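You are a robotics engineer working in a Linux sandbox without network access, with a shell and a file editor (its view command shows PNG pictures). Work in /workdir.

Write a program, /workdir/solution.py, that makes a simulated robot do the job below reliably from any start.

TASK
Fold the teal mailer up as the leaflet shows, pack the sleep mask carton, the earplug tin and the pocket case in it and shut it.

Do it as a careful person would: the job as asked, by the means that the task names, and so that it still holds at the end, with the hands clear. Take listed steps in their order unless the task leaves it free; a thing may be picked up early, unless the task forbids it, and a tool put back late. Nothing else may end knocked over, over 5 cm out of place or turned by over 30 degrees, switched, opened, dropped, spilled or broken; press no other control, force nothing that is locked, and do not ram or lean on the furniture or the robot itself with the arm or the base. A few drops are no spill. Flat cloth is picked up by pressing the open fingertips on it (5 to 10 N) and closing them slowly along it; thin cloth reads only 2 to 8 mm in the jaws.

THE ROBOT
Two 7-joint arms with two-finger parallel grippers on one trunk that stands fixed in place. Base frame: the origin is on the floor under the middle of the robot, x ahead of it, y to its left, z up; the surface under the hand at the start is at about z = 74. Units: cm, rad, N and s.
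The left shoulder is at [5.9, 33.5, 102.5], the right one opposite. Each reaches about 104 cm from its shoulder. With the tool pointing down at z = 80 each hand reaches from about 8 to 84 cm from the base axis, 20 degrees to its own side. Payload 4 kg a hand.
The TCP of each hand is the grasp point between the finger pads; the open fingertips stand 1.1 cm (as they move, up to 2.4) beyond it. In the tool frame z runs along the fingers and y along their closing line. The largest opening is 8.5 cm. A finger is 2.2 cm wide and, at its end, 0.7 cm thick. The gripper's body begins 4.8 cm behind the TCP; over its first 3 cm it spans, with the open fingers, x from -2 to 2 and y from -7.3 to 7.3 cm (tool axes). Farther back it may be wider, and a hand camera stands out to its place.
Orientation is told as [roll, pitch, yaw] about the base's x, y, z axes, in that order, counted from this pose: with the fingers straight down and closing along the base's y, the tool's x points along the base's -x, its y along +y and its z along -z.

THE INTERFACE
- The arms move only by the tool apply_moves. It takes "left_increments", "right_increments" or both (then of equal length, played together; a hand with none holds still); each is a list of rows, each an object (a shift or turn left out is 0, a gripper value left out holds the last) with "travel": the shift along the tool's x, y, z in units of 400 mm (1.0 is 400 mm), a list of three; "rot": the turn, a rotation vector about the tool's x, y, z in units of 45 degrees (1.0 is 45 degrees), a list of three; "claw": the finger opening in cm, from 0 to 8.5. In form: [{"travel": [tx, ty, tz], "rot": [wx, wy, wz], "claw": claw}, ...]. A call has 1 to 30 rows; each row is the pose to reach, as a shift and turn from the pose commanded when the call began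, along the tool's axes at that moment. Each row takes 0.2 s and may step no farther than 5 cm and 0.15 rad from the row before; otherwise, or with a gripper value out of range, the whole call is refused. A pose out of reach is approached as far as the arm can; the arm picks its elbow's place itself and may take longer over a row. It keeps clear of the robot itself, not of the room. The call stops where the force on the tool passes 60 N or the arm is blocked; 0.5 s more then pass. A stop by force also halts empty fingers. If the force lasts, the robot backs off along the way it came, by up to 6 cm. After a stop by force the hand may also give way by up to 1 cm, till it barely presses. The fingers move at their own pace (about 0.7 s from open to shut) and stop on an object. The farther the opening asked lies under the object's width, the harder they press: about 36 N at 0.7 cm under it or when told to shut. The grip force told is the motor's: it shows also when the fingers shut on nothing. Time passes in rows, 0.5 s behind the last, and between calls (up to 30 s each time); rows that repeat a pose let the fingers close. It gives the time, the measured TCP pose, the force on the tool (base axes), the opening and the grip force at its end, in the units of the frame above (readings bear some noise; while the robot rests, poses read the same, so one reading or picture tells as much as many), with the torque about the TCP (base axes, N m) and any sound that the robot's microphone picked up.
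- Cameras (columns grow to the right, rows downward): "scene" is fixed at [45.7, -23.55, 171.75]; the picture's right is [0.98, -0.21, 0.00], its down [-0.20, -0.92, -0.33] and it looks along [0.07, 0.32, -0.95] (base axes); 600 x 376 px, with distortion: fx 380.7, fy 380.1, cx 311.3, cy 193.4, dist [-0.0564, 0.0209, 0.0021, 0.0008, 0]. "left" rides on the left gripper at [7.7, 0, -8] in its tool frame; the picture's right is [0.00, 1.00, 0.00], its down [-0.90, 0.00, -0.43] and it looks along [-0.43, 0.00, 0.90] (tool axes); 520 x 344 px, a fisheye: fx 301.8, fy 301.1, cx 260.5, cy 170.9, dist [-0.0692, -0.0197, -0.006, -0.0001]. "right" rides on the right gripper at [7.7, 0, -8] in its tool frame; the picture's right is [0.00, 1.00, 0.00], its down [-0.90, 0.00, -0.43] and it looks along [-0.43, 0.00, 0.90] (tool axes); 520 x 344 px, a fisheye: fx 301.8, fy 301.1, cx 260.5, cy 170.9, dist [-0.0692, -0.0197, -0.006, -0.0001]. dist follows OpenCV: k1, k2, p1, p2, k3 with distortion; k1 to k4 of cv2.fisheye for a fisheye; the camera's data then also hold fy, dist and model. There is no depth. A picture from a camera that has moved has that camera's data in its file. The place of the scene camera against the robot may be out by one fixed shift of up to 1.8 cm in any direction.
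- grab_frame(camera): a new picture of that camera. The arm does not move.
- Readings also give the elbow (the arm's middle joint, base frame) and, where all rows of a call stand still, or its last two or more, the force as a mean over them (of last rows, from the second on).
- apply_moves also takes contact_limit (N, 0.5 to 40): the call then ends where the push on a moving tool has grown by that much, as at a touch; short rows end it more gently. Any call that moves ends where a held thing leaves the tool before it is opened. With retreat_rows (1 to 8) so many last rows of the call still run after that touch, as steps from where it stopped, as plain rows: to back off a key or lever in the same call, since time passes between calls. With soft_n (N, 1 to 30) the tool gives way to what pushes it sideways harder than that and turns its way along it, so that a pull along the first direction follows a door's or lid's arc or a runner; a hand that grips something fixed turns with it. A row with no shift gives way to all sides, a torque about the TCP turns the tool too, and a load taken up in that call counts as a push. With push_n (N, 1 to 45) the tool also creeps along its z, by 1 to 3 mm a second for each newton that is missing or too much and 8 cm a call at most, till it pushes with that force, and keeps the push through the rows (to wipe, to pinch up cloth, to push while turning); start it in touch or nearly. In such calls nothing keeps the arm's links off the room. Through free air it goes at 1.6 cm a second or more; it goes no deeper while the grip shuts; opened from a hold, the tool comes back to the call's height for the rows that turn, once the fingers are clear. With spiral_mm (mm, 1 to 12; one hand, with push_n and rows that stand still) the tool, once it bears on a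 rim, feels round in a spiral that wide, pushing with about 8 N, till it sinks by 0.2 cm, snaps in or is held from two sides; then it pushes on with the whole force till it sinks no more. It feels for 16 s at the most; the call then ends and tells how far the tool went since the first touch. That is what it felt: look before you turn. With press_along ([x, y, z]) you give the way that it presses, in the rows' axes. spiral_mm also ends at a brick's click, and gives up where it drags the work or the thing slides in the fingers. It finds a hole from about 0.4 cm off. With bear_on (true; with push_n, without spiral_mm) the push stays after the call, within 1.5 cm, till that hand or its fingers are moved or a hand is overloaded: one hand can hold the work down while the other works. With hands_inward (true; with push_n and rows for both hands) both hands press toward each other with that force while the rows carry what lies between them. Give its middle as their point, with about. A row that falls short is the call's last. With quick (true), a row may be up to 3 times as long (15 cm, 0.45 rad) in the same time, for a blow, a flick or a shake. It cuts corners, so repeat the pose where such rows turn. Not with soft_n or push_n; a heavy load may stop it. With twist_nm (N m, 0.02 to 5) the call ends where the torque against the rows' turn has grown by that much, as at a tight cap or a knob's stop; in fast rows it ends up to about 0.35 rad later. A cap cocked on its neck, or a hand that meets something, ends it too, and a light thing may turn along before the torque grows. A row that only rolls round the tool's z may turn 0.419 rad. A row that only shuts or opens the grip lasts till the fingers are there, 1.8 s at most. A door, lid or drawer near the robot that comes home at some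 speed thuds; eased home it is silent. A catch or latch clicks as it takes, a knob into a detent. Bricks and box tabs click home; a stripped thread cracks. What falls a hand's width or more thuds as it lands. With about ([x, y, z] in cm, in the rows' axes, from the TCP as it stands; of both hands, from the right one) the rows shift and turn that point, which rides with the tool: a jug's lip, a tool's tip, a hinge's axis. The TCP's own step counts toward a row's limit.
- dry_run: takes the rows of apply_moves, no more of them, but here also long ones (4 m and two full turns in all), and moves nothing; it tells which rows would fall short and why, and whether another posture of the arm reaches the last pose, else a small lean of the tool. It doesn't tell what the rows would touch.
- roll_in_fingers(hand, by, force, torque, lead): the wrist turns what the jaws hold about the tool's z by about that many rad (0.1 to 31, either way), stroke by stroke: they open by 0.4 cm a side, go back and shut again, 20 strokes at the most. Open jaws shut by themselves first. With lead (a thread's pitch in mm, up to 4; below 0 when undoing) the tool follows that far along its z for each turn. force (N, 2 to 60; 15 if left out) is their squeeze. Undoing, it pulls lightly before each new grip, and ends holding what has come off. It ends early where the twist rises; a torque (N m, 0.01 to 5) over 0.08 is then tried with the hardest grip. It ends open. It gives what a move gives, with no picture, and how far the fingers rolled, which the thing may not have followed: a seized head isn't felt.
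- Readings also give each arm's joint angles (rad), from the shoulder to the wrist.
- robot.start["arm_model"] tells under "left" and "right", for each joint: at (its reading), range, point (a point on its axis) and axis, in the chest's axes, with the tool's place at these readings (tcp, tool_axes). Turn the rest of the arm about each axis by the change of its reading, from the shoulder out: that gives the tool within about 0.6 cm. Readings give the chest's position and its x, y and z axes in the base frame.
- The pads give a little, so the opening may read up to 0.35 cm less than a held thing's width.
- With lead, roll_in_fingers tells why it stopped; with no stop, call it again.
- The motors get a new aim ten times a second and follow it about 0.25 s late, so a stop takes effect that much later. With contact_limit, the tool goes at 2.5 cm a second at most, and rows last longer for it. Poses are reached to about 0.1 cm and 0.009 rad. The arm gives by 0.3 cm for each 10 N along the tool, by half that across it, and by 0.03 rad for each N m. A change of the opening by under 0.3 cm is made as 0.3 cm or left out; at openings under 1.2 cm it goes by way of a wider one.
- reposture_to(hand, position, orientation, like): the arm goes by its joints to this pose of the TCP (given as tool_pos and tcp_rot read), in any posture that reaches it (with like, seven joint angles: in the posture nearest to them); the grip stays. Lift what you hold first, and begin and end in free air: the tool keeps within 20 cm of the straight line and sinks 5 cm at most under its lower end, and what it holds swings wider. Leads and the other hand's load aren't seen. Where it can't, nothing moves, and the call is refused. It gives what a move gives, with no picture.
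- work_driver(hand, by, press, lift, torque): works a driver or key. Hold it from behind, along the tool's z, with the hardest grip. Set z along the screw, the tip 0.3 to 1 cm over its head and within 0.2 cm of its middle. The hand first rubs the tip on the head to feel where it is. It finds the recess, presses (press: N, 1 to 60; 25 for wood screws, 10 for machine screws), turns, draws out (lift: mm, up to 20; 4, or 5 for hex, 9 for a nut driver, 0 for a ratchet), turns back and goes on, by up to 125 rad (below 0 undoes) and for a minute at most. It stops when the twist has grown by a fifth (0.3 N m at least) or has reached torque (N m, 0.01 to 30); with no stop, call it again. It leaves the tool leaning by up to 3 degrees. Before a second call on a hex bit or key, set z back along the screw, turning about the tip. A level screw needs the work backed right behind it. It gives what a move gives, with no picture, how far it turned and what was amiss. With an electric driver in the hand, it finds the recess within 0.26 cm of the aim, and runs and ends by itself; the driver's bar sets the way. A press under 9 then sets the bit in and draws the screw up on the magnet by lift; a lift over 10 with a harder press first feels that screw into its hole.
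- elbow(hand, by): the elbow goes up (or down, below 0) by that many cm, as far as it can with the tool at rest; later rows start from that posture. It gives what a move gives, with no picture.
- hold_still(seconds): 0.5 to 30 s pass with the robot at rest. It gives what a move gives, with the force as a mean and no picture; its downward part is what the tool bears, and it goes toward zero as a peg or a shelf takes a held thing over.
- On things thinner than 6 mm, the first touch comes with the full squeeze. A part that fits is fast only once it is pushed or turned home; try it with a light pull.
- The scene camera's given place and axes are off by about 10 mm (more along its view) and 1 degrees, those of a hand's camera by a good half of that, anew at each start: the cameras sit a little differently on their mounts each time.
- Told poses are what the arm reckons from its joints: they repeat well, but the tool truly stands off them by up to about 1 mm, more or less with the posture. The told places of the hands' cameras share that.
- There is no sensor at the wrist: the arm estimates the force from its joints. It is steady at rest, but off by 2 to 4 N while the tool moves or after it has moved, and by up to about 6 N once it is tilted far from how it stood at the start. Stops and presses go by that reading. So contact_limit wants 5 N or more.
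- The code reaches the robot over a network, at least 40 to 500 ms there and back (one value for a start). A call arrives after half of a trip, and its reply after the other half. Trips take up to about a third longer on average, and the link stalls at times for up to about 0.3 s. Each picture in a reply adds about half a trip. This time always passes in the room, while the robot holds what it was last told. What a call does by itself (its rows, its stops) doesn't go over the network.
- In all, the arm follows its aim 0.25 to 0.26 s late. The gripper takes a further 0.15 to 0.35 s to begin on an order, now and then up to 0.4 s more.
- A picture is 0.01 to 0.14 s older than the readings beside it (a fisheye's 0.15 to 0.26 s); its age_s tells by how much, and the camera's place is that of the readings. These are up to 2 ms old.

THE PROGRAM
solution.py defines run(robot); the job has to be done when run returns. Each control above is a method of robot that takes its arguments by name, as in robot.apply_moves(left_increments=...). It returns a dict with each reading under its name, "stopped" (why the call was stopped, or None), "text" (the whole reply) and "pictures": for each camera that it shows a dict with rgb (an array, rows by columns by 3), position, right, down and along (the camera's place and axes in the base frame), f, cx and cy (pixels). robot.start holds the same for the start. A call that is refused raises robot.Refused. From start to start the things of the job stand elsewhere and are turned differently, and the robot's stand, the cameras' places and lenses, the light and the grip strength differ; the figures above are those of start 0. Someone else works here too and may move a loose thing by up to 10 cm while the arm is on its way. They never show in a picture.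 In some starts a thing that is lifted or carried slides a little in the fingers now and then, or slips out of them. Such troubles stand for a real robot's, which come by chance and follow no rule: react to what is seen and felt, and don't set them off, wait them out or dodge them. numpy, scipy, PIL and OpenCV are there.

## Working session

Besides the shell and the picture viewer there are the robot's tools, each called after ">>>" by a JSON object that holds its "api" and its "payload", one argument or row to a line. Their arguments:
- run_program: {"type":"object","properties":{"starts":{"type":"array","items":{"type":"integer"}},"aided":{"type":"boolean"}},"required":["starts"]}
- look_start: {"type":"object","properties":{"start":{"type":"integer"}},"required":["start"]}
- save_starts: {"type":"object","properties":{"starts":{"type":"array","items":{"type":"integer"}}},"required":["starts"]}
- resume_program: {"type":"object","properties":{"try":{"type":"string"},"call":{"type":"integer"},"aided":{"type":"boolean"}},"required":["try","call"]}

Start 0 reads:
clock: 0.0
left_tool_pos: [50.36, 20.31, 100.53]
left_tcp_rot: [0.0, -0.002, -0.002]
left_force: [0.0, 0.0, 0.0]
left_ft_torque: [0.0, 0.0, 0.0]
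left_opening: 8.53
left_gripper_force: 0.1
left_joint angles: [-0.176, 0.49, -0.71, 1.475, 0.326, 1.295, 2.578]
left_elbow: [25.09, 37.11, 139.81]
right_tool_pos: [50.44, -20.24, 105.32]
right_tcp_rot: [0.0, 0.0, -0.002]
right_force: [0.0, 0.0, 0.0]
right_ft_torque: [0.0, 0.0, 0.0]
right_opening: 8.53
right_gripper_force: 0.0
right_joint angles: [-0.244, 0.503, -0.871, 1.353, 0.38, 1.456, 2.534]
right_elbow: [25.09, -38.6, 139.61]
chest position: [-0.0, 0.0, 102.49]
chest axes: [[1.0, -0.0004, 0.0], [0.0004, 1.0, 0.0], [0.0, 0.0, 1.0]]
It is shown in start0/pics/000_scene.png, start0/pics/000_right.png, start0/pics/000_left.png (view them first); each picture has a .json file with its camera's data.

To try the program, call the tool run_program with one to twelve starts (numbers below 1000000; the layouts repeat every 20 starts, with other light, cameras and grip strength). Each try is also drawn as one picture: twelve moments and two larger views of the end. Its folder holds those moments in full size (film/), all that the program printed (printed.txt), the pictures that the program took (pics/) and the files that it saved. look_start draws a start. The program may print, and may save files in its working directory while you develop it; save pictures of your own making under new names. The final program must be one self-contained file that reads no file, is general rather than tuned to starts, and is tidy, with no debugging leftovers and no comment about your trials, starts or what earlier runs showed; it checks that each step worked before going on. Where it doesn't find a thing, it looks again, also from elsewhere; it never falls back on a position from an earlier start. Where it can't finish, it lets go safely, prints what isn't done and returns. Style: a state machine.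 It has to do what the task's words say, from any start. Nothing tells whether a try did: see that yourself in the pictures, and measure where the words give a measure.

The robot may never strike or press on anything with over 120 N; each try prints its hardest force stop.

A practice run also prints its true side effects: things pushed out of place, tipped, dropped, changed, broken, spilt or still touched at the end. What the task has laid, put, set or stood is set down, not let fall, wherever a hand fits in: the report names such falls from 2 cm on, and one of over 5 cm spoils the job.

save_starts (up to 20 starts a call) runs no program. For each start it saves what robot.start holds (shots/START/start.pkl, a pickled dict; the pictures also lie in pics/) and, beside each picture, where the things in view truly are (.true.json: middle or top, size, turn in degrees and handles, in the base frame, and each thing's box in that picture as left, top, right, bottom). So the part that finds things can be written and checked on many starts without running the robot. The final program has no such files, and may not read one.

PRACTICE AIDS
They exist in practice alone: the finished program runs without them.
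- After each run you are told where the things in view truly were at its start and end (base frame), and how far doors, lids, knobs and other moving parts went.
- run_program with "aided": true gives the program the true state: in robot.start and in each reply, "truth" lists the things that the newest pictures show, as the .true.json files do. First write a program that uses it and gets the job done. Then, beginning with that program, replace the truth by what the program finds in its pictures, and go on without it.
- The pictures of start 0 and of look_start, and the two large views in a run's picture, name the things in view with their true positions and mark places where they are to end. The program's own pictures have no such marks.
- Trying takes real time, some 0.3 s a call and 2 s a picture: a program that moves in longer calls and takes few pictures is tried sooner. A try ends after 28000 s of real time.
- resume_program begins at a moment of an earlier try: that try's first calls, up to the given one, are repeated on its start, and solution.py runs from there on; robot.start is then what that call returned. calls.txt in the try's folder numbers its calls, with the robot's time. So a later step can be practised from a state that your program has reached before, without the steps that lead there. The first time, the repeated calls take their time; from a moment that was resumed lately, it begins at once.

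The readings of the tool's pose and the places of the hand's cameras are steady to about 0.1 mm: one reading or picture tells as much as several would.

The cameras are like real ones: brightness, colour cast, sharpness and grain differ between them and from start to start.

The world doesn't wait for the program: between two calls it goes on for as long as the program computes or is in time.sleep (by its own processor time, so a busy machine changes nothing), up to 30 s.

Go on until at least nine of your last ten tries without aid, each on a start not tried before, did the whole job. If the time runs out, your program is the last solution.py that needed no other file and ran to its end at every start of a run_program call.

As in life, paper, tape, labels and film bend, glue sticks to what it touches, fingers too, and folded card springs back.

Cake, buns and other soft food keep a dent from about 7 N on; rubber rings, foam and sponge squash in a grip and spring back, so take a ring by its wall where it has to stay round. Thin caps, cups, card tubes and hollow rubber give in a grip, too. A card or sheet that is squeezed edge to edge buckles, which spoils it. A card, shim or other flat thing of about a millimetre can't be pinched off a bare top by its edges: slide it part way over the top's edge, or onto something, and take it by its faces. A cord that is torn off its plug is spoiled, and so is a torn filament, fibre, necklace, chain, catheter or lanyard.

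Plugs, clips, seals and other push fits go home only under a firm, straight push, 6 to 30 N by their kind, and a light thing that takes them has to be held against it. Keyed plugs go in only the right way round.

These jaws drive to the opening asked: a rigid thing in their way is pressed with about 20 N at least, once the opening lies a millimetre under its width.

```bash
cd /workdir; ls -laR . | head -50; for f in start0/pics/*.json; do echo $f; cat $f; echo; done; nproc; free -g; python3 -V
```

```text
.:
total 16
drwxr-xr-x  4 agent agent 4096 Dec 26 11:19 .
drwxr-xr-x 22 root  root  4096 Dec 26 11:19 ..
drwxr-xr-x  2 agent agent 4096 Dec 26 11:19 pics
drwxr-xr-x  3 agent agent 4096 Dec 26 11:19 start0

./pics:
total 8
drwxr-xr-x 2 agent agent 4096 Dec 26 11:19 .
drwxr-xr-x 4 agent agent 4096 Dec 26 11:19 ..

./start0:
total 12
drwxr-xr-x 3 agent agent 4096 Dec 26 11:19 .
drwxr-xr-x 4 agent agent 4096 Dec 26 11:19 ..
drwxr-xr-x 2 agent agent 4096 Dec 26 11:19 pics

./start0/pics:
total 888
drwxr-xr-x 2 agent agent   4096 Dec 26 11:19 .
drwxr-xr-x 3 agent agent   4096 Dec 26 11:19 ..
-rw-r--r-- 1 agent agent    273 Jan  1  1970 000_left.json
-rw-r--r-- 1 agent agent 254941 Jan  1  1970 000_left.png
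-rw-r--r-- 1 agent agent    274 Jan  1  1970 000_right.json
-rw-r--r-- 1 agent agent 285481 Jan  1  1970 000_right.png
-rw-r--r-- 1 agent agent    273 Jan  1  1970 000_scene.json
-rw-r--r-- 1 agent agent 341617 Jan  1  1970 000_scene.png
start0/pics/000_left.json
{"position": [42.65, 20.35, 108.42], "right": [0.0018, 1.0, -0.0011], "down": [0.9019, -0.0012, 0.4317], "along": [0.4317, -0.0018, -0.9019], "f": 301.8, "cx": 260.5, "cy": 170.9, "fy": 301.1, "dist": [-0.0692, -0.0197, -0.006, -0.0001], "model": "fisheye", "age_s": 0.201}
start0/pics/000_right.json
{"position": [42.75, -20.21, 113.28], "right": [0.0026, 1.0, -0.0004], "down": [0.9021, -0.0022, 0.4315], "along": [0.4315, -0.0015, -0.9021], "f": 301.8, "cx": 260.5, "cy": 170.9, "fy": 301.1, "dist": [-0.0692, -0.0197, -0.006, -0.0001], "model": "fisheye", "age_s": 0.196}
start0/pics/000_scene.json
{"position": [45.7, -23.55, 171.75], "right": [0.9783, -0.2073, 0.0], "down": [-0.1959, -0.9246, -0.3267], "along": [0.0677, 0.3196, -0.9451], "f": 380.7, "cx": 311.3, "cy": 193.4, "fy": 380.1, "dist": [-0.0564, 0.0209, 0.0021, 0.0008, 0], "model": "radial", "age_s": 0.04}
2
               total        used        free      shared  buff/cache   available
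Mem:               3           0           3           0           0           3
Swap:              0           0           0
Python 3.13.15
```

View /workdir/start0/pics/000_scene.png

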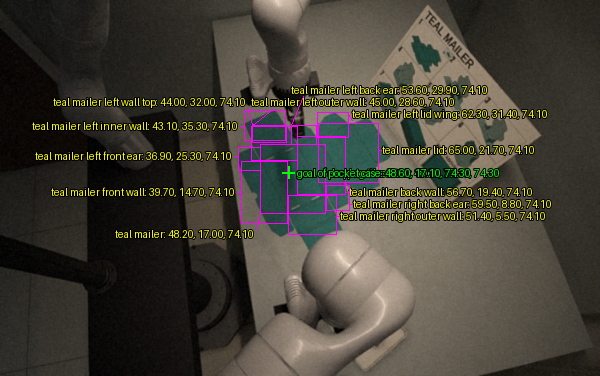

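View /workdir/start0/pics/000_right.png

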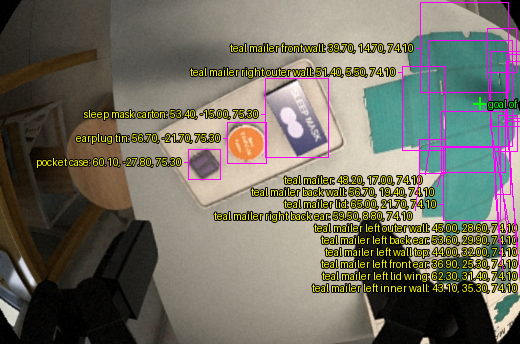

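View /workdir/start0/pics/000_left.png

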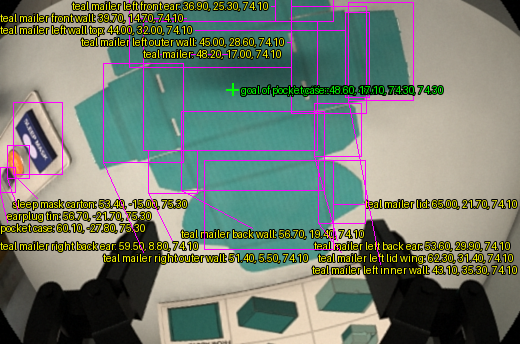

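>>> {"api": "save_starts", "payload": {
  "starts": [0,1,2,3,4,5,6,7,8,9,10,11,12,13,14,15,16,17,18,19]
}}

```text
shots/0: start.pkl, pics/000_scene.true.json, pics/000_right.true.json, pics/000_left.true.json
shots/1: start.pkl, pics/000_scene.true.json, pics/000_right.true.json, pics/000_left.true.json
shots/2: start.pkl, pics/000_scene.true.json, pics/000_right.true.json, pics/000_left.true.json
shots/3: start.pkl, pics/000_scene.true.json, pics/000_right.true.json, pics/000_left.true.json
shots/4: start.pkl, pics/000_scene.true.json, pics/000_right.true.json, pics/000_left.true.json
shots/5: start.pkl, pics/000_scene.true.json, pics/000_right.true.json, pics/000_left.true.json
shots/6: start.pkl, pics/000_scene.true.json, pics/000_right.true.json, pics/000_left.true.json
shots/7: start.pkl, pics/000_scene.true.json, pics/000_right.true.json, pics/000_left.true.json
shots/8: start.pkl, pics/000_scene.true.json, pics/000_right.true.json, pics/000_left.true.json
shots/9: start.pkl, pics/000_scene.true.json, pics/000_right.true.json, pics/000_left.true.json
shots/10: start.pkl, pics/000_scene.true.json, pics/000_right.true.json, pics/000_left.true.json
shots/11: start.pkl, pics/000_scene.true.json, pics/000_right.true.json, pics/000_left.true.json
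shots/12: start.pkl, pics/000_scene.true.json, pics/000_right.true.json, pics/000_left.true.json
shots/13: start.pkl, pics/000_scene.true.json, pics/000_right.true.json, pics/000_left.true.json
shots/14: start.pkl, pics/000_scene.true.json, pics/000_right.true.json, pics/000_left.true.json
shots/15: start.pkl, pics/000_scene.true.json, pics/000_right.true.json, pics/000_left.true.json
shots/16: start.pkl, pics/000_scene.true.json, pics/000_right.true.json, pics/000_left.true.json
shots/17: start.pkl, pics/000_scene.true.json, pics/000_right.true.json, pics/000_left.true.json
shots/18: start.pkl, pics/000_scene.true.json, pics/000_right.true.json, pics/000_left.true.json
shots/19: start.pkl, pics/000_scene.true.json, pics/000_right.true.json, pics/000_left.true.json
```

```bash
cd /workdir; ls -R shots/0; cat shots/0/pics/000_scene.true.json; echo; cat shots/0/pics/000_right.true.json | head -c 3000; python3 -c "
import pickle
s=pickle.load(open('shots/0/start.pkl','rb'))
for k,v in s.items():
    if k=='pictures':
        for c,p in v.items(): print(c,{a:(b if a!='rgb' else b.shape) for a,b in p.items()})
    else: print(k,repr(v))
"
```

```text
shots/0:
pics
start.pkl

shots/0/pics:
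000_left.json
000_left.png
000_left.true.json
000_right.json
000_right.png
000_right.true.json
000_scene.json
000_scene.png
000_scene.true.json
{"time_s": 0.0, "things": [{"name": "teal mailer", "centre": [48.2, 17.0, 74.1], "size": [17.6, 11.3, 0.3], "yaw": -74.0, "tilt": 0, "foot_top_z": [74.0, 74.3], "box": [260, 144, 325, 213]}, {"name": "sleep mask carton", "centre": [53.4, -15.0, 75.3], "size": [9.5, 4.8, 1.8], "yaw": 28.0, "tilt": 0, "foot_top_z": [74.4, 76.2]}, {"name": "teal mailer inside", "top": [48.6, 17.1, 74.3], "size": [13.2, 8.6], "yaw": -74.0}, {"name": "earplug tin", "centre": [56.7, -21.7, 75.3], "size": [5.3, 5.3, 1.8], "yaw": 16.0, "tilt": 0, "foot_top_z": [74.4, 76.2]}, {"name": "pocket case", "centre": [60.1, -27.8, 75.3], "size": [3.5, 3.5, 1.8], "yaw": 32.0, "tilt": 0, "foot_top_z": [74.4, 76.2]}, {"name": "teal mailer back wall", "centre": [56.7, 19.4, 74.1], "moves": "turns", "axis": [0.27, -0.96, 0.0], "pivot": [53.6, 18.5, 74.1], "now": -0.0, "shut_open": [90.0, 0.0], "box": [297, 136, 345, 194]}, {"name": "teal mailer left outer wall", "centre": [45.0, 28.6, 74.1], "moves": "turns", "axis": [0.96, 0.27, 0.0], "pivot": [45.8, 25.5, 74.1], "now": -0.0, "shut_open": [90.0, 0.0], "box": [251, 126, 297, 160]}, {"name": "teal mailer left back ear", "centre": [53.6, 29.9, 74.1], "handles": [[52.7, 31.7, 74.1]], "moves": "turns", "axis": [0.96, 0.27, 0.0], "pivot": [54.4, 27.6, 74.1], "now": 0.0, "shut_open": [90.0, 0.0], "box": [291, 125, 316, 144]}, {"name": "teal mailer front wall", "centre": [39.7, 14.7, 74.1], "moves": "turns", "axis": [-0.27, 0.96, 0.0], "pivot": [42.7, 15.5, 74.1], "now": 0.0, "shut_open": [90.0, 0.0], "box": [241, 161, 287, 223]}, {"name": "teal mailer left wall top", "centre": [44.0, 32.0, 74.1], "moves": "turns", "axis": [0.96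, 0.27, 0.0], "pivot": [44.1, 31.6, 74.1], "now": 0.0, "shut_open": [90.0, 0.0], "box": [252, 125, 286, 142]}, {"name": "teal mailer left front ear", "centre": [36.9, 25.3, 74.1], "handles": [[36.7, 27.3, 74.1]], "moves": "turns", "axis": [0.96, 0.27, 0.0], "pivot": [37.3, 22.8, 74.1], "now": -0.0, "shut_open": [90.0, 0.0], "box": [238, 147, 260, 170]}, {"name": "teal mailer lid", "centre": [65.0, 21.7, 74.1], "moves": "turns", "axis": [0.27, -0.96, 0.0], "pivot": [59.7, 20.2, 74.1], "now": -0.0, "shut_open": [90.0, 0.0], "box": [318, 123, 378, 182]}, {"name": "teal mailer right back ear", "centre": [59.5, 8.8, 74.1], "handles": [[59.6, 6.8, 74.1]], "moves": "turns", "axis": [-0.96, -0.27, 0.0], "pivot": [59.0, 11.2, 74.1], "now": 0.0, "shut_open": [90.0, 0.0], "box": [326, 185, 349, 210]}, {"name": "teal mailer right outer wall", "centre": [51.4, 5.5, 74.1], "moves": "turns", "axis": [-0.96, -0.27, 0.0], "pivot": [50.5, 8.5, 74.1], "now": -0.0, "shut_open": [90.0, 0.0], "box": [288, 195, 336, 234]}, {"name": "teal mailer left lid wing", "centre": [62.3, 31.4, 74.1], "handles": [[62.8, 33.9, 74.1]], "moves": "turns", "axis": [0.96, 0.27, 0.0], "pivot": [62.8, 29.1, 74.1], "now": 0.0, "shut_open": [90.0, 0.0], "box": [317, 112, 348, 137]}, {"name": "teal mailer left inner wall", "centre": [43.1, 35.3, 74.1], "handles": [[42.5, 37.5, 74.1]], "moves": "turns", "axis": [0.96, 0.27, 0.0], "pivot": [43.9, 32.3, 74.1], "now": 0.0, "shut_open": [90.0, 0.0], "box": [244, 110, 285, 140]}]}
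{"time_s": 0.0, "things": [{"name": "teal mailer", "centre": [48.2, 17.0, 74.1], "size": [17.6, 11.3, 0.3], "yaw": -74.0, "tilt": 0, "foot_top_z": [74.0, 74.3], "box": [429, 40, 512, 146]}, {"name": "sleep mask carton", "centre": [53.4, -15.0, 75.3], "size": [9.5, 4.8, 1.8], "yaw": 28.0, "tilt": 0, "foot_top_z": [74.4, 76.2], "box": [265, 78, 328, 157]}, {"name": "teal mailer inside", "top": [48.6, 17.1, 74.3], "size": [13.2, 8.6], "yaw": -74.0}, {"name": "earplug tin", "centre": [56.7, -21.7, 75.3], "size": [5.3, 5.3, 1.8], "yaw": 16.0, "tilt": 0, "foot_top_z": [74.4, 76.2], "box": [227, 122, 266, 163]}, {"name": "pocket case", "centre": [60.1, -27.8, 75.3], "size": [3.5, 3.5, 1.8], "yaw": 32.0, "tilt": 0, "foot_top_z": [74.4, 76.2], "box": [188, 149, 220, 179]}, {"name": "teal mailer back wall", "centre": [56.7, 19.4, 74.1], "moves": "turns", "axis": [0.27, -0.96, 0.0], "pivot": [53.6, 18.5, 74.1], "now": -0.0, "shut_open": [90.0, 0.0], "box": [441, 111, 505, 172]}, {"name": "teal mailer left outer wall", "centre": [45.0, 28.6, 74.1], "moves": "turns", "axis": [0.96, 0.27, 0.0], "pivot": [45.8, 25.5, 74.1], "now": -0.0, "shut_open": [90.0, 0.0], "box": [490, 51, 526, 126]}, {"name": "teal mailer left back ear", "centre": [53.6, 29.9, 74.1], "handles": [[52.7, 31.7, 74.1]], "moves": "turns", "axis": [0.96, 0.27, 0.0], "pivot": [54.4, 27.6, 74.1], "now": 0.0, "shut_open": [90.0, 0.0], "box": [498, 115, 517, 151]}, {"name": "teal mailer front wall", "centre": [39.7, 14.7, 74.1], "moves": "turns", "axis": [-0.27, 0.96, 0.0], "pivot": [42.7, 15.5, 74.1], "now": 0.0, "shut_open": [90.0, 0.0], "box": [420, 2, 508, 92]}, {"name": "teal mailer left wall top", "centre": [44.0, 32.0, 74.1], "moves": "turns", "axis": [0.96, 0.27, 0.0], "pivot": [44.1, 31.6, 74.1], "now": 0.0, "shut_open":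 [90.0, 0.0], "box": [507, 61, 526, 118]}, {"name": "teal mailer left front ear", "centre": [36.9, 25.3, 74.1], "handles": [[36.7, 27.3, 74.1]], "moves": "turns", "axis": [0.96, 0.27, 0.0], "pivot": [37.3, 22.8, 74.1], "now": -0.0, "shut_open": [90.0, 0.0], "box": [487, 28, 516, 72]}, {"name": "teal mailer lid", "centre": [65.0, 21.7, 74.1], "moves": "turns", "axis": [0.27, -0.96, 0.0], "pivot": [59.7, 20.2, 74.1], "now": -0.0, "shut_open": [90.0, 0.0], "box": [443, 147, 500, 220]}, {"name": "teal mailer right back ear", "centre": [59.5, 8.8, 74.1], "handles": [[59.6, 6.8, 74.1]], "moves": "turns", "axis": [-0.96, -0.27, 0.0], "pivot": [59.0, 11.2, 74.1], "now": 0.0, "shut_open": [90.0, 0.0], "box": [419, 139, 445, 173]}, {"name": "teal mailer right outer wall", "centre": [51.4, 5.5, 74.1], "moves": "turns", "axis": [-0.96, -0.27, 0.0], "pivot": [50.5, 8.5, 74.1], "now": -0.0, "shut_open": [90.0, 0.0], "box": [402, 66, 445, 150]}, {"name": "teal mailer left lid wing", "centre": [62.3, 31.4, 74.1], "handles": [[62.8, 33.9, 74.1]], "moves": "turns", "axis": [0.96, 0.27, 0.0], "pivot": [62.8, 29.1, 74.1], "now": 0.0, "shut_open": [90.0, 0.0], "box": [495, 151, 510, 194]}, {"nstopped None
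text 'clock: 0.0\nleft_tool_pos: [50.36, 20.31, 100.53]\nleft_tcp_rot: [0.0, -0.002, -0.002]\nleft_force: [0.0, 0.0, 0.0]\nleft_ft_torque: [0.0, 0.0, 0.0]\nleft_opening: 8.53\nleft_gripper_force: 0.1\nleft_joint angles: [-0.176, 0.49, -0.71, 1.475, 0.326, 1.295, 2.578]\nleft_elbow: [25.09, 37.11, 139.81]\nright_tool_pos: [50.44, -20.24, 105.32]\nright_tcp_rot: [0.0, 0.0, -0.002]\nright_force: [0.0, 0.0, 0.0]\nright_ft_torque: [0.0, 0.0, 0.0]\nright_opening: 8.53\nright_gripper_force: 0.0\nright_joint angles: [-0.244, 0.503, -0.871, 1.353, 0.38, 1.456, 2.534]\nright_elbow: [25.09, -38.6, 139.61]\nchest position: [-0.0, 0.0, 102.49]\nchest axes: [[1.0, -0.0004, 0.0], [0.0004, 1.0, 0.0], [0.0, 0.0, 1.0]]'
clock 0.0
left_tool_pos [50.36, 20.31, 100.53]
left_tcp_rot [0.0, -0.002, -0.002]
left_force [0.0, 0.0, 0.0]
left_ft_torque [0.0, 0.0, 0.0]
left_opening 8.53
left_gripper_force 0.1
left_joint angles [-0.176, 0.49, -0.71, 1.475, 0.326, 1.295, 2.578]
left_elbow [25.09, 37.11, 139.81]
right_tool_pos [50.44, -20.24, 105.32]
right_tcp_rot [0.0, 0.0, -0.002]
right_force [0.0, 0.0, 0.0]
right_ft_torque [0.0, 0.0, 0.0]
right_opening 8.53
right_gripper_force 0.0
right_joint angles [-0.244, 0.503, -0.871, 1.353, 0.38, 1.456, 2.534]
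right_elbow [25.09, -38.6, 139.61]
chest position [-0.0, 0.0, 102.49]
chest axes [[1.0, -0.0004, 0.0], [0.0004, 1.0, 0.0], [0.0, 0.0, 1.0]]
scene {'position': array([ 45.7 , -23.55, 171.75]), 'right': array([ 0.9783, -0.2073,  0.    ]), 'down': array([-0.1959, -0.9246, -0.3267]), 'along': array([ 0.0677,  0.3196, -0.9451]), 'f': 380.7, 'cx': 311.3, 'cy': 193.4, 'fy': 380.1, 'dist': array([-0.0564,  0.0209,  0.0021,  0.0008,  0.    ]), 'model': 'radial', 'age_s': 0.04, 'rgb': (376, 600, 3)}
right {'position': array([ 42.75, -20.21, 113.28]), 'right': array([ 2.6e-03,  1.0e+00, -4.0e-04]), 'down': array([ 0.9021, -0.0022,  0.4315]), 'along': array([ 0.4315, -0.0015, -0.9021]), 'f': 301.8, 'cx': 260.5, 'cy': 170.9, 'fy': 301.1, 'dist': array([-0.0692, -0.0197, -0.006 , -0.0001]), 'model': 'fisheye', 'age_s': 0.196, 'rgb': (344, 520, 3)}
left {'position': array([ 42.65,  20.35, 108.42]), 'right': array([ 0.0018,  1.    , -0.0011]), 'down': array([ 0.9019, -0.0012,  0.4317]), 'along': array([ 0.4317, -0.0018, -0.9019]), 'f': 301.8, 'cx': 260.5, 'cy': 170.9, 'fy': 301.1, 'dist': array([-0.0692, -0.0197, -0.006 , -0.0001]), 'model': 'fisheye', 'age_s': 0.201, 'rgb': (344, 520, 3)}
arm_model {'left': {'at': [-0.17593, 0.49096, -0.71087, 1.47498, 0.32585, 1.29503, 2.5775], 'range': [[-3.05433, 3.05433], [-2.19911, 2.19911], [-3.05433, 3.05433], [0.03491, 2.53073], [-3.05433, 3.05433], [-2.04204, 2.04204], [-3.05433, 3.05433]], 'point': [[6.0, 33.0, -12.84], [5.91, 33.53, 0.0], [15.56, 35.89, 18.55], [25.05, 37.09, 37.3], [41.72, 25.81, 31.84], [50.33, 20.34, 28.97], [50.33, 20.33, 12.22]], 'axis': [[0.0, 0.0, -1.0], [-0.175, 0.9846, 0.0], [0.4643, 0.0825, 0.8818], [0.4338, 0.8469, -0.3076], [0.8131, -0.5151, -0.2713], [0.5352, 0.8447, 0.0004], [0.0011, -0.0002, -1.0]], 'slides':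 [False, False, False, False, False, False, False], 'tcp': [50.35, 20.32, -1.98], 'tool_axes': [[-1.0, 0.0008, -0.0011], [0.0008, 1.0, -0.0002], [0.0011, -0.0002, -1.0]]}, 'right': {'at': [-0.24504, 0.503, -0.87092, 1.35228, 0.38031, 1.45648, 2.53474], 'range': [[-3.05433, 3.05433], [-2.19911, 2.19911], [-3.05433, 3.05433], [0.03491, 2.53073], [-3.05433, 3.05433], [-2.04204, 2.04204], [-3.05433, 3.05433]], 'point': [[6.0, -33.0, -12.84], [5.87, -33.52, 0.0], [15.55, -36.6, 18.43], [25.08, -38.56, 37.1], [41.79, -26.27, 34.98], [50.44, -20.27, 33.78], [50.44, -20.24, 17.03]], 'axis': [[0.0, 0.0, 1.0], [0.2426, 0.9701, 0.0], [-0.4677, 0.1169, -0.8761], [-0.494, 0.7874, 0.3688], [-0.817, -0.5655, 0.1131], [-0.5691, 0.8222, -0.0001], [-0.0009, -0.0004, 1.0]], 'slides': [False, False, False, False, False, False, False], 'tcp': [50.45, -20.24, 2.83], 'tool_axes': [[-1.0, 0.0014, -0.0009], [0.0014, 1.0, 0.0004], [0.0009, 0.0004, -1.0]]}}
```

```bash
cd /workdir; mkdir -p tmp; python3 -c "
import pickle,numpy as np,cv2
for part in range(2):
  rows=[]
  ims=[]
  for i in range(part*10,part*10+10):
    s=pickle.load(open(f'shots/{i}/start.pkl','rb'))
    im=s['pictures']['scene']['rgb'][:,:,::-1].copy()
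    cv2.putText(im,str(i),(10,30),0,1,(0,255,255),2)
    ims.append(im)
  ims+= [np.zeros_like(im)]*2
  cv2.imwrite(f'tmp/sc{part}.png',np.vstack([np.hstack(ims[r*3:r*3+3]) for r in range(4)]))
"
```

```text
(no output)
```

View /workdir/tmp/sc0.png

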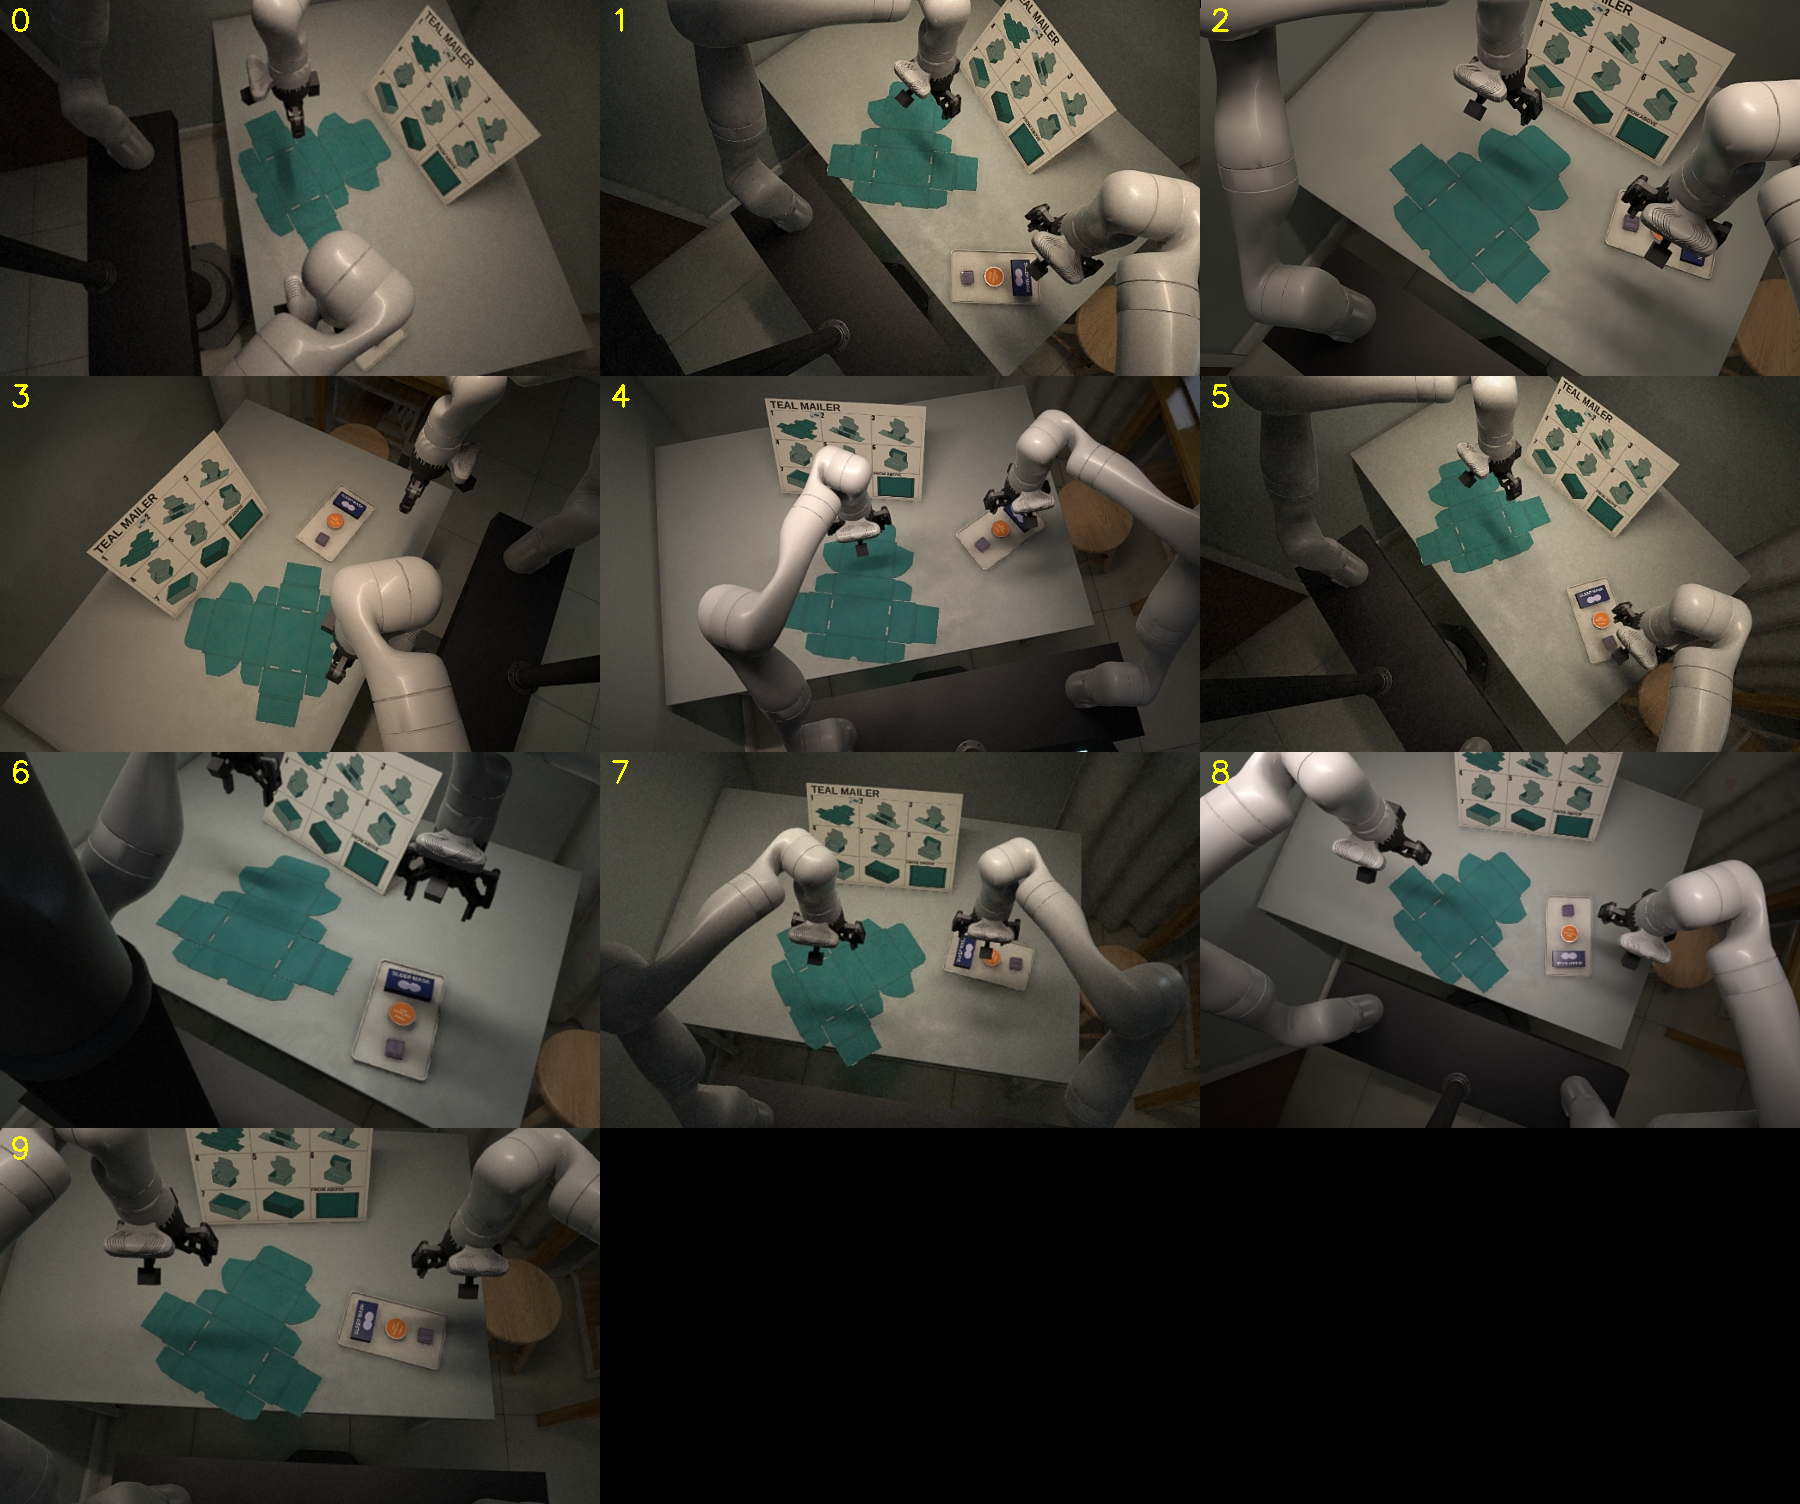

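View /workdir/tmp/sc1.png

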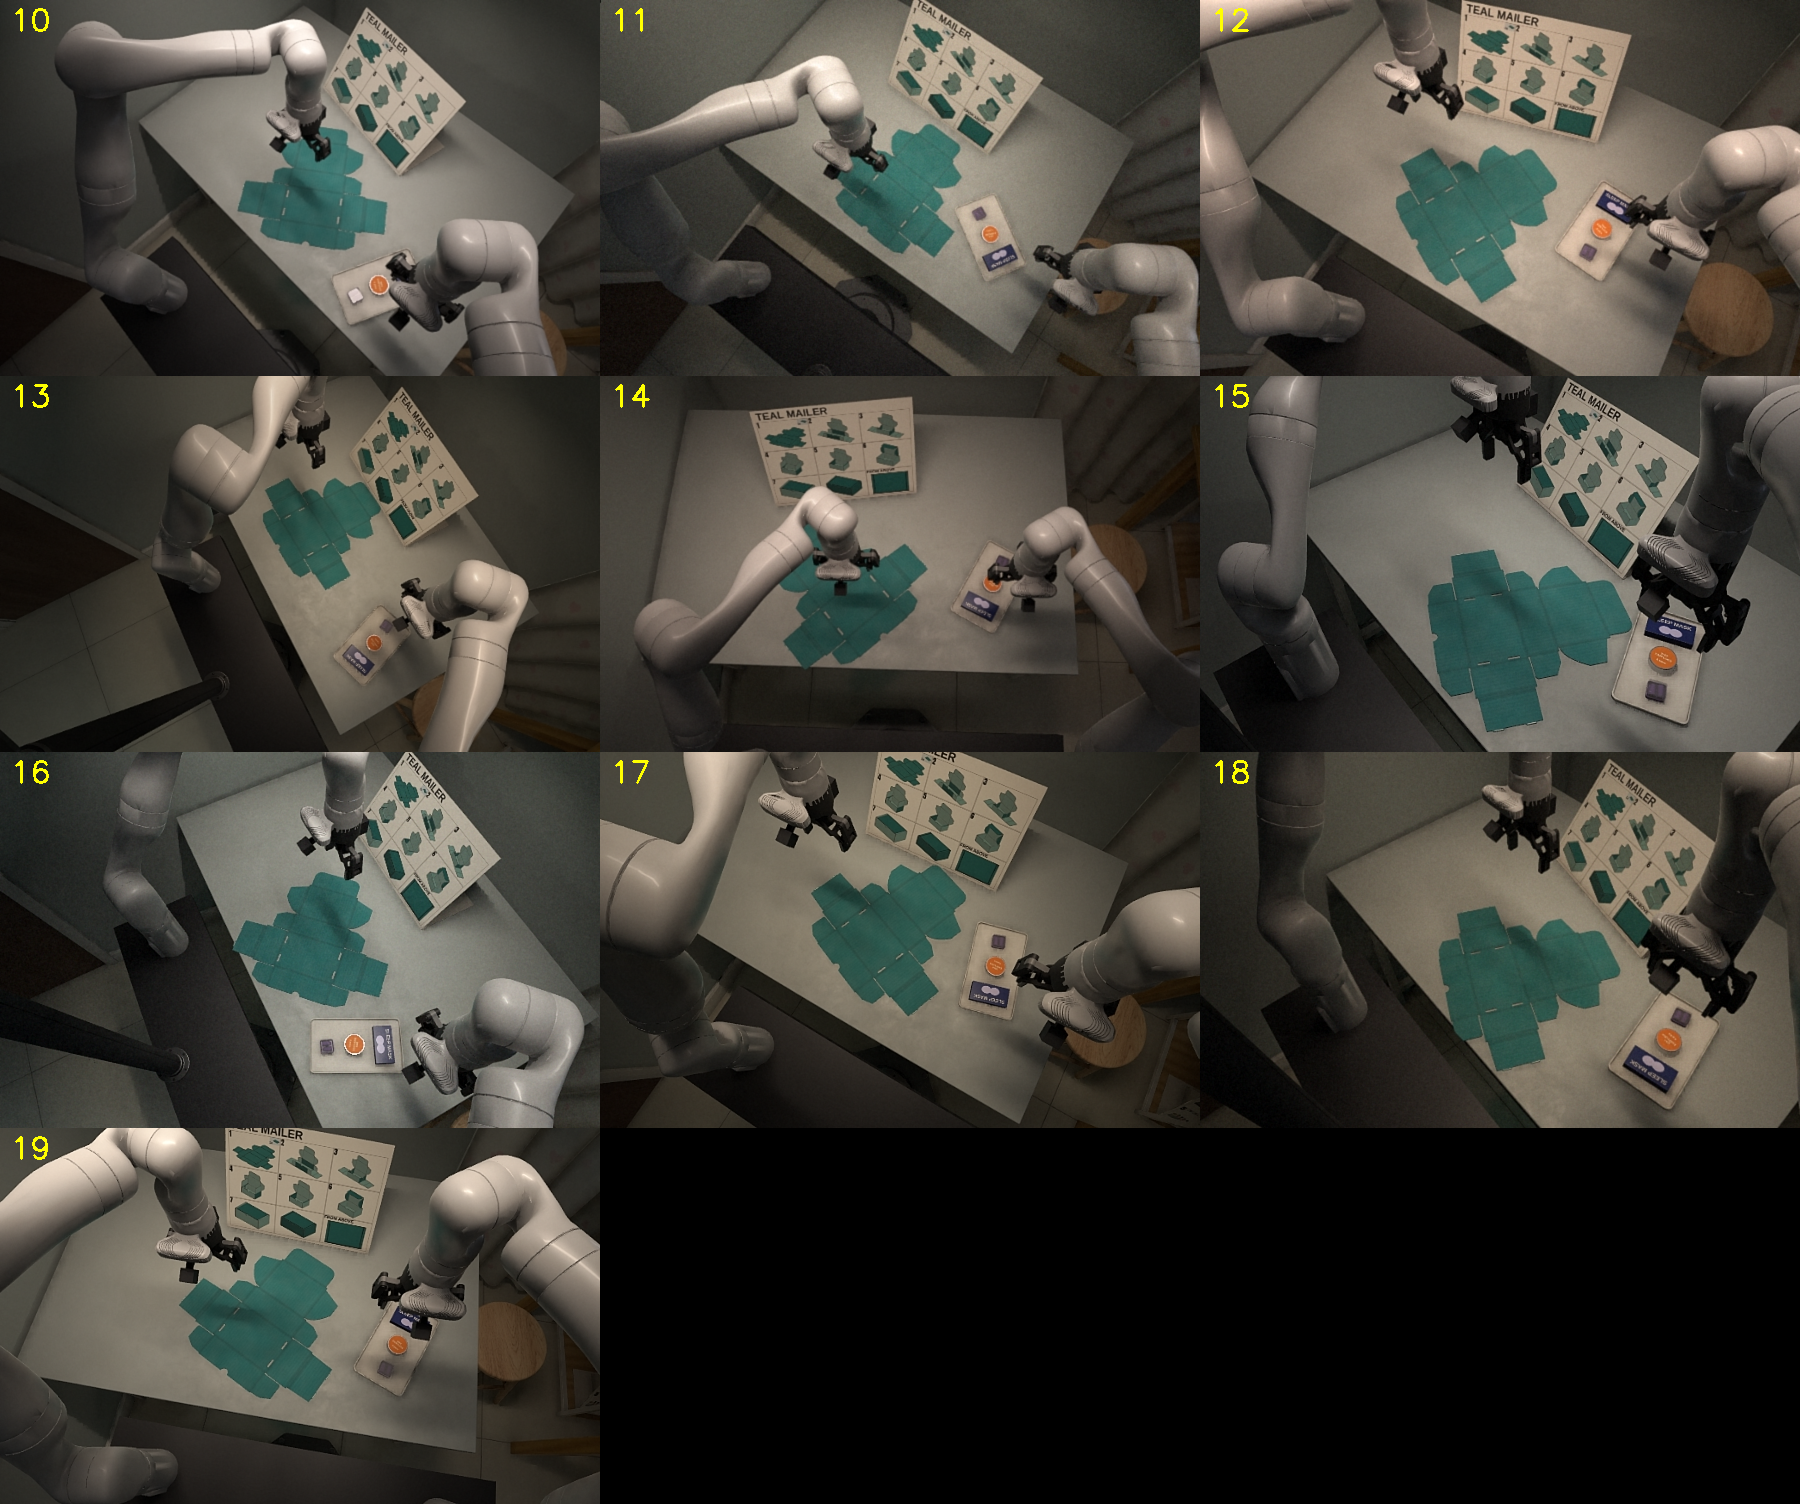

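```bash
cd /workdir; python3 -c "
import json
for i in range(20):
    t=json.load(open(f'shots/{i}/pics/000_scene.true.json'))['things']
    d={x['name']:x for x in t}
    print(i,[ (n.split()[-1],d[n]['centre'],d[n]['size'],d[n]['yaw']) for n in ['teal mailer','sleep mask carton','earplug tin','pocket case'] if n in d], d['teal mailer inside']['size'], len(t))
"
```

```text
0 [('mailer', [48.2, 17.0, 74.1], [17.6, 11.3, 0.3], -74.0), ('carton', [53.4, -15.0, 75.3], [9.5, 4.8, 1.8], 28.0), ('tin', [56.7, -21.7, 75.3], [5.3, 5.3, 1.8], 16.0), ('case', [60.1, -27.8, 75.3], [3.5, 3.5, 1.8], 32.0)] [13.2, 8.6] 16
1 [('mailer', [38.6, 24.8, 74.1], [17.6, 11.3, 0.3], -46.0), ('carton', [42.6, -20.5, 75.3], [9.5, 4.8, 1.8], -130.0), ('tin', [37.0, -15.5, 75.3], [5.3, 5.3, 1.8], -142.0), ('case', [31.6, -11.1, 75.3], [3.5, 3.5, 1.8], -126.0)] [13.2, 8.6] 16
2 [('mailer', [36.8, 25.8, 74.1], [17.6, 11.3, 0.3], -103.0), ('carton', [59.2, -20.6, 75.3], [9.5, 4.8, 1.8], -166.0), ('tin', [57.6, -13.2, 75.3], [5.3, 5.3, 1.8], -178.0), ('case', [55.7, -6.5, 75.3], [3.5, 3.5, 1.8], -162.0)] [13.2, 8.6] 16
3 [('mailer', [54.5, 20.7, 74.1], [17.6, 11.3, 0.3], -71.0), ('carton', [59.0, -23.8, 75.3], [9.5, 4.8, 1.8], 173.0), ('tin', [60.2, -16.4, 75.3], [5.3, 5.3, 1.8], 161.0), ('case', [60.9, -9.4, 75.3], [3.5, 3.5, 1.8], 177.0)] [13.2, 8.6] 16
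4 [('mailer', [36.3, 22.9, 74.1], [17.6, 11.3, 0.3], -107.0), ('carton', [57.2, -28.3, 75.3], [9.5, 4.8, 1.8], -152.0), ('tin', [53.9, -21.6, 75.3], [5.3, 5.3, 1.8], -164.0), ('case', [50.5, -15.4, 75.3], [3.5, 3.5, 1.8], -148.0)] [13.2, 8.6] 16
5 [('mailer', [47.4, 19.4, 74.1], [17.6, 11.3, 0.3], -17.0), ('carton', [60.4, -19.3, 75.3], [9.5, 4.8, 1.8], -20.0), ('tin', [57.5, -26.3, 75.3], [5.3, 5.3, 1.8], -32.0), ('case', [55.3, -32.9, 75.3], [3.5, 3.5, 1.8], -16.0)] [13.2, 8.6] 16
6 [('mailer', [41.0, 30.4, 74.1], [17.6, 11.3, 0.3], -86.0), ('carton', [46.2, -4.3, 75.3], [9.5, 4.8, 1.8], -78.0), ('tin', [38.8, -5.6, 75.3], [5.3, 5.3, 1.8], -90.0), ('case', [32.0, -7.1, 75.3], [3.5, 3.5, 1.8], -74.0)] [13.2, 8.6] 16
7 [('mailer', [42.6, 23.0, 74.1], [17.6, 11.3, 0.3], -140.0), ('carton', [59.0, -13.5, 75.3], [9.5, 4.8, 1.8], -5.0), ('tin', [58.1, -20.9, 75.3], [5.3, 5.3, 1.8], -17.0), ('case', [57.6, -27.9, 75.3], [3.5, 3.5, 1.8], -1.0)] [13.2, 8.6] 16
8 [('mailer', [37.2, 19.8, 74.1], [17.6, 11.3, 0.3], -117.0), ('carton', [41.5, -17.2, 75.3], [9.5, 4.8, 1.8], 111.0), ('tin', [48.6, -14.8, 75.3], [5.3, 5.3, 1.8], 99.0), ('case', [55.1, -12.1, 75.3], [3.5, 3.5, 1.8], 115.0)] [13.2, 8.6] 16
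9 [('mailer', [40.2, 24.1, 74.1], [17.6, 11.3, 0.3], -117.0), ('carton', [48.5, -7.1, 75.3], [9.5, 4.8, 1.8], -11.0), ('tin', [46.8, -14.4, 75.3], [5.3, 5.3, 1.8], -23.0), ('case', [45.6, -21.3, 75.3], [3.5, 3.5, 1.8], -7.0)] [13.2, 8.6] 16
10 [('mailer', [51.6, 23.6, 74.1], [17.6, 11.3, 0.3], -55.0), ('carton', [54.3, -8.8, 75.3], [9.5, 4.8, 1.8], -114.0), ('tin', [47.6, -5.6, 75.3], [5.3, 5.3, 1.8], -126.0), ('case', [41.1, -2.9, 75.3], [3.5, 3.5, 1.8], -110.0)] [13.2, 8.6] 16
11 [('mailer', [48.5, 13.8, 74.1], [17.6, 11.3, 0.3], -94.0), ('carton', [53.1, -23.8, 75.3], [9.5, 4.8, 1.8], 148.0), ('tin', [57.2, -17.5, 75.3], [5.3, 5.3, 1.8], 136.0), ('case', [60.8, -11.5, 75.3], [3.5, 3.5, 1.8], 152.0)] [13.2, 8.6] 16
12 [('mailer', [39.8, 23.8, 74.1], [17.6, 11.3, 0.3], -118.0), ('carton', [63.2, -11.2, 75.3], [9.5, 4.8, 1.8], -94.0), ('tin', [55.7, -10.4, 75.3], [5.3, 5.3, 1.8], -106.0), ('case', [48.7, -10.0, 75.3], [3.5, 3.5, 1.8], -90.0)] [13.2, 8.6] 16
13 [('mailer', [44.3, 32.8, 74.1], [17.6, 11.3, 0.3], -88.0), ('carton', [38.2, -14.4, 75.3], [9.5, 4.8, 1.8], 110.0), ('tin', [45.4, -12.1, 75.3], [5.3, 5.3, 1.8], 98.0), ('case', [51.9, -9.6, 75.3], [3.5, 3.5, 1.8], 114.0)] [13.2, 8.6] 16
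14 [('mailer', [49.6, 9.8, 74.1], [17.6, 11.3, 0.3], -48.0), ('carton', [49.9, -24.5, 75.3], [9.5, 4.8, 1.8], 64.0), ('tin', [56.5, -28.0, 75.3], [5.3, 5.3, 1.8], 52.0), ('case', [62.9, -31.0, 75.3], [3.5, 3.5, 1.8], 68.0)] [13.2, 8.6] 16
15 [('mailer', [38.7, 20.5, 74.1], [17.6, 11.3, 0.3], -118.0), ('carton', [65.1, -4.2, 75.3], [9.5, 4.8, 1.8], -62.0), ('tin', [58.4, -7.5, 75.3], [5.3, 5.3, 1.8], -74.0), ('case', [52.3, -10.9, 75.3], [3.5, 3.5, 1.8], -58.0)] [13.2, 8.6] 16
16 [('mailer', [39.5, 10.4, 74.1], [17.6, 11.3, 0.3], -46.0), ('carton', [45.2, -20.4, 75.3], [9.5, 4.8, 1.8], -115.0), ('tin', [38.5, -17.0, 75.3], [5.3, 5.3, 1.8], -127.0), ('case', [32.1, -14.1, 75.3], [3.5, 3.5, 1.8], -111.0)] [13.2, 8.6] 16
17 [('mailer', [44.0, 22.2, 74.1], [17.6, 11.3, 0.3], -112.0), ('carton', [45.9, -11.6, 75.3], [9.5, 4.8, 1.8], 106.0), ('tin', [53.2, -9.8, 75.3], [5.3, 5.3, 1.8], 94.0), ('case', [59.9, -7.7, 75.3], [3.5, 3.5, 1.8], 110.0)] [13.2, 8.6] 16
18 [('mailer', [36.7, 18.7, 74.1], [17.6, 11.3, 0.3], -115.0), ('carton', [45.7, -18.6, 75.3], [9.5, 4.8, 1.8], 102.0), ('tin', [53.1, -17.3, 75.3], [5.3, 5.3, 1.8], 90.0), ('case', [59.9, -15.6, 75.3], [3.5, 3.5, 1.8], 106.0)] [13.2, 8.6] 16
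19 [('mailer', [42.0, 17.9, 74.1], [17.6, 11.3, 0.3], -117.0), ('carton', [52.5, -22.4, 75.3], [9.5, 4.8, 1.8], -110.0), ('tin', [45.5, -19.6, 75.3], [5.3, 5.3, 1.8], -122.0), ('case', [38.9, -17.4, 75.3], [3.5, 3.5, 1.8], -106.0)] [13.2, 8.6] 16
```

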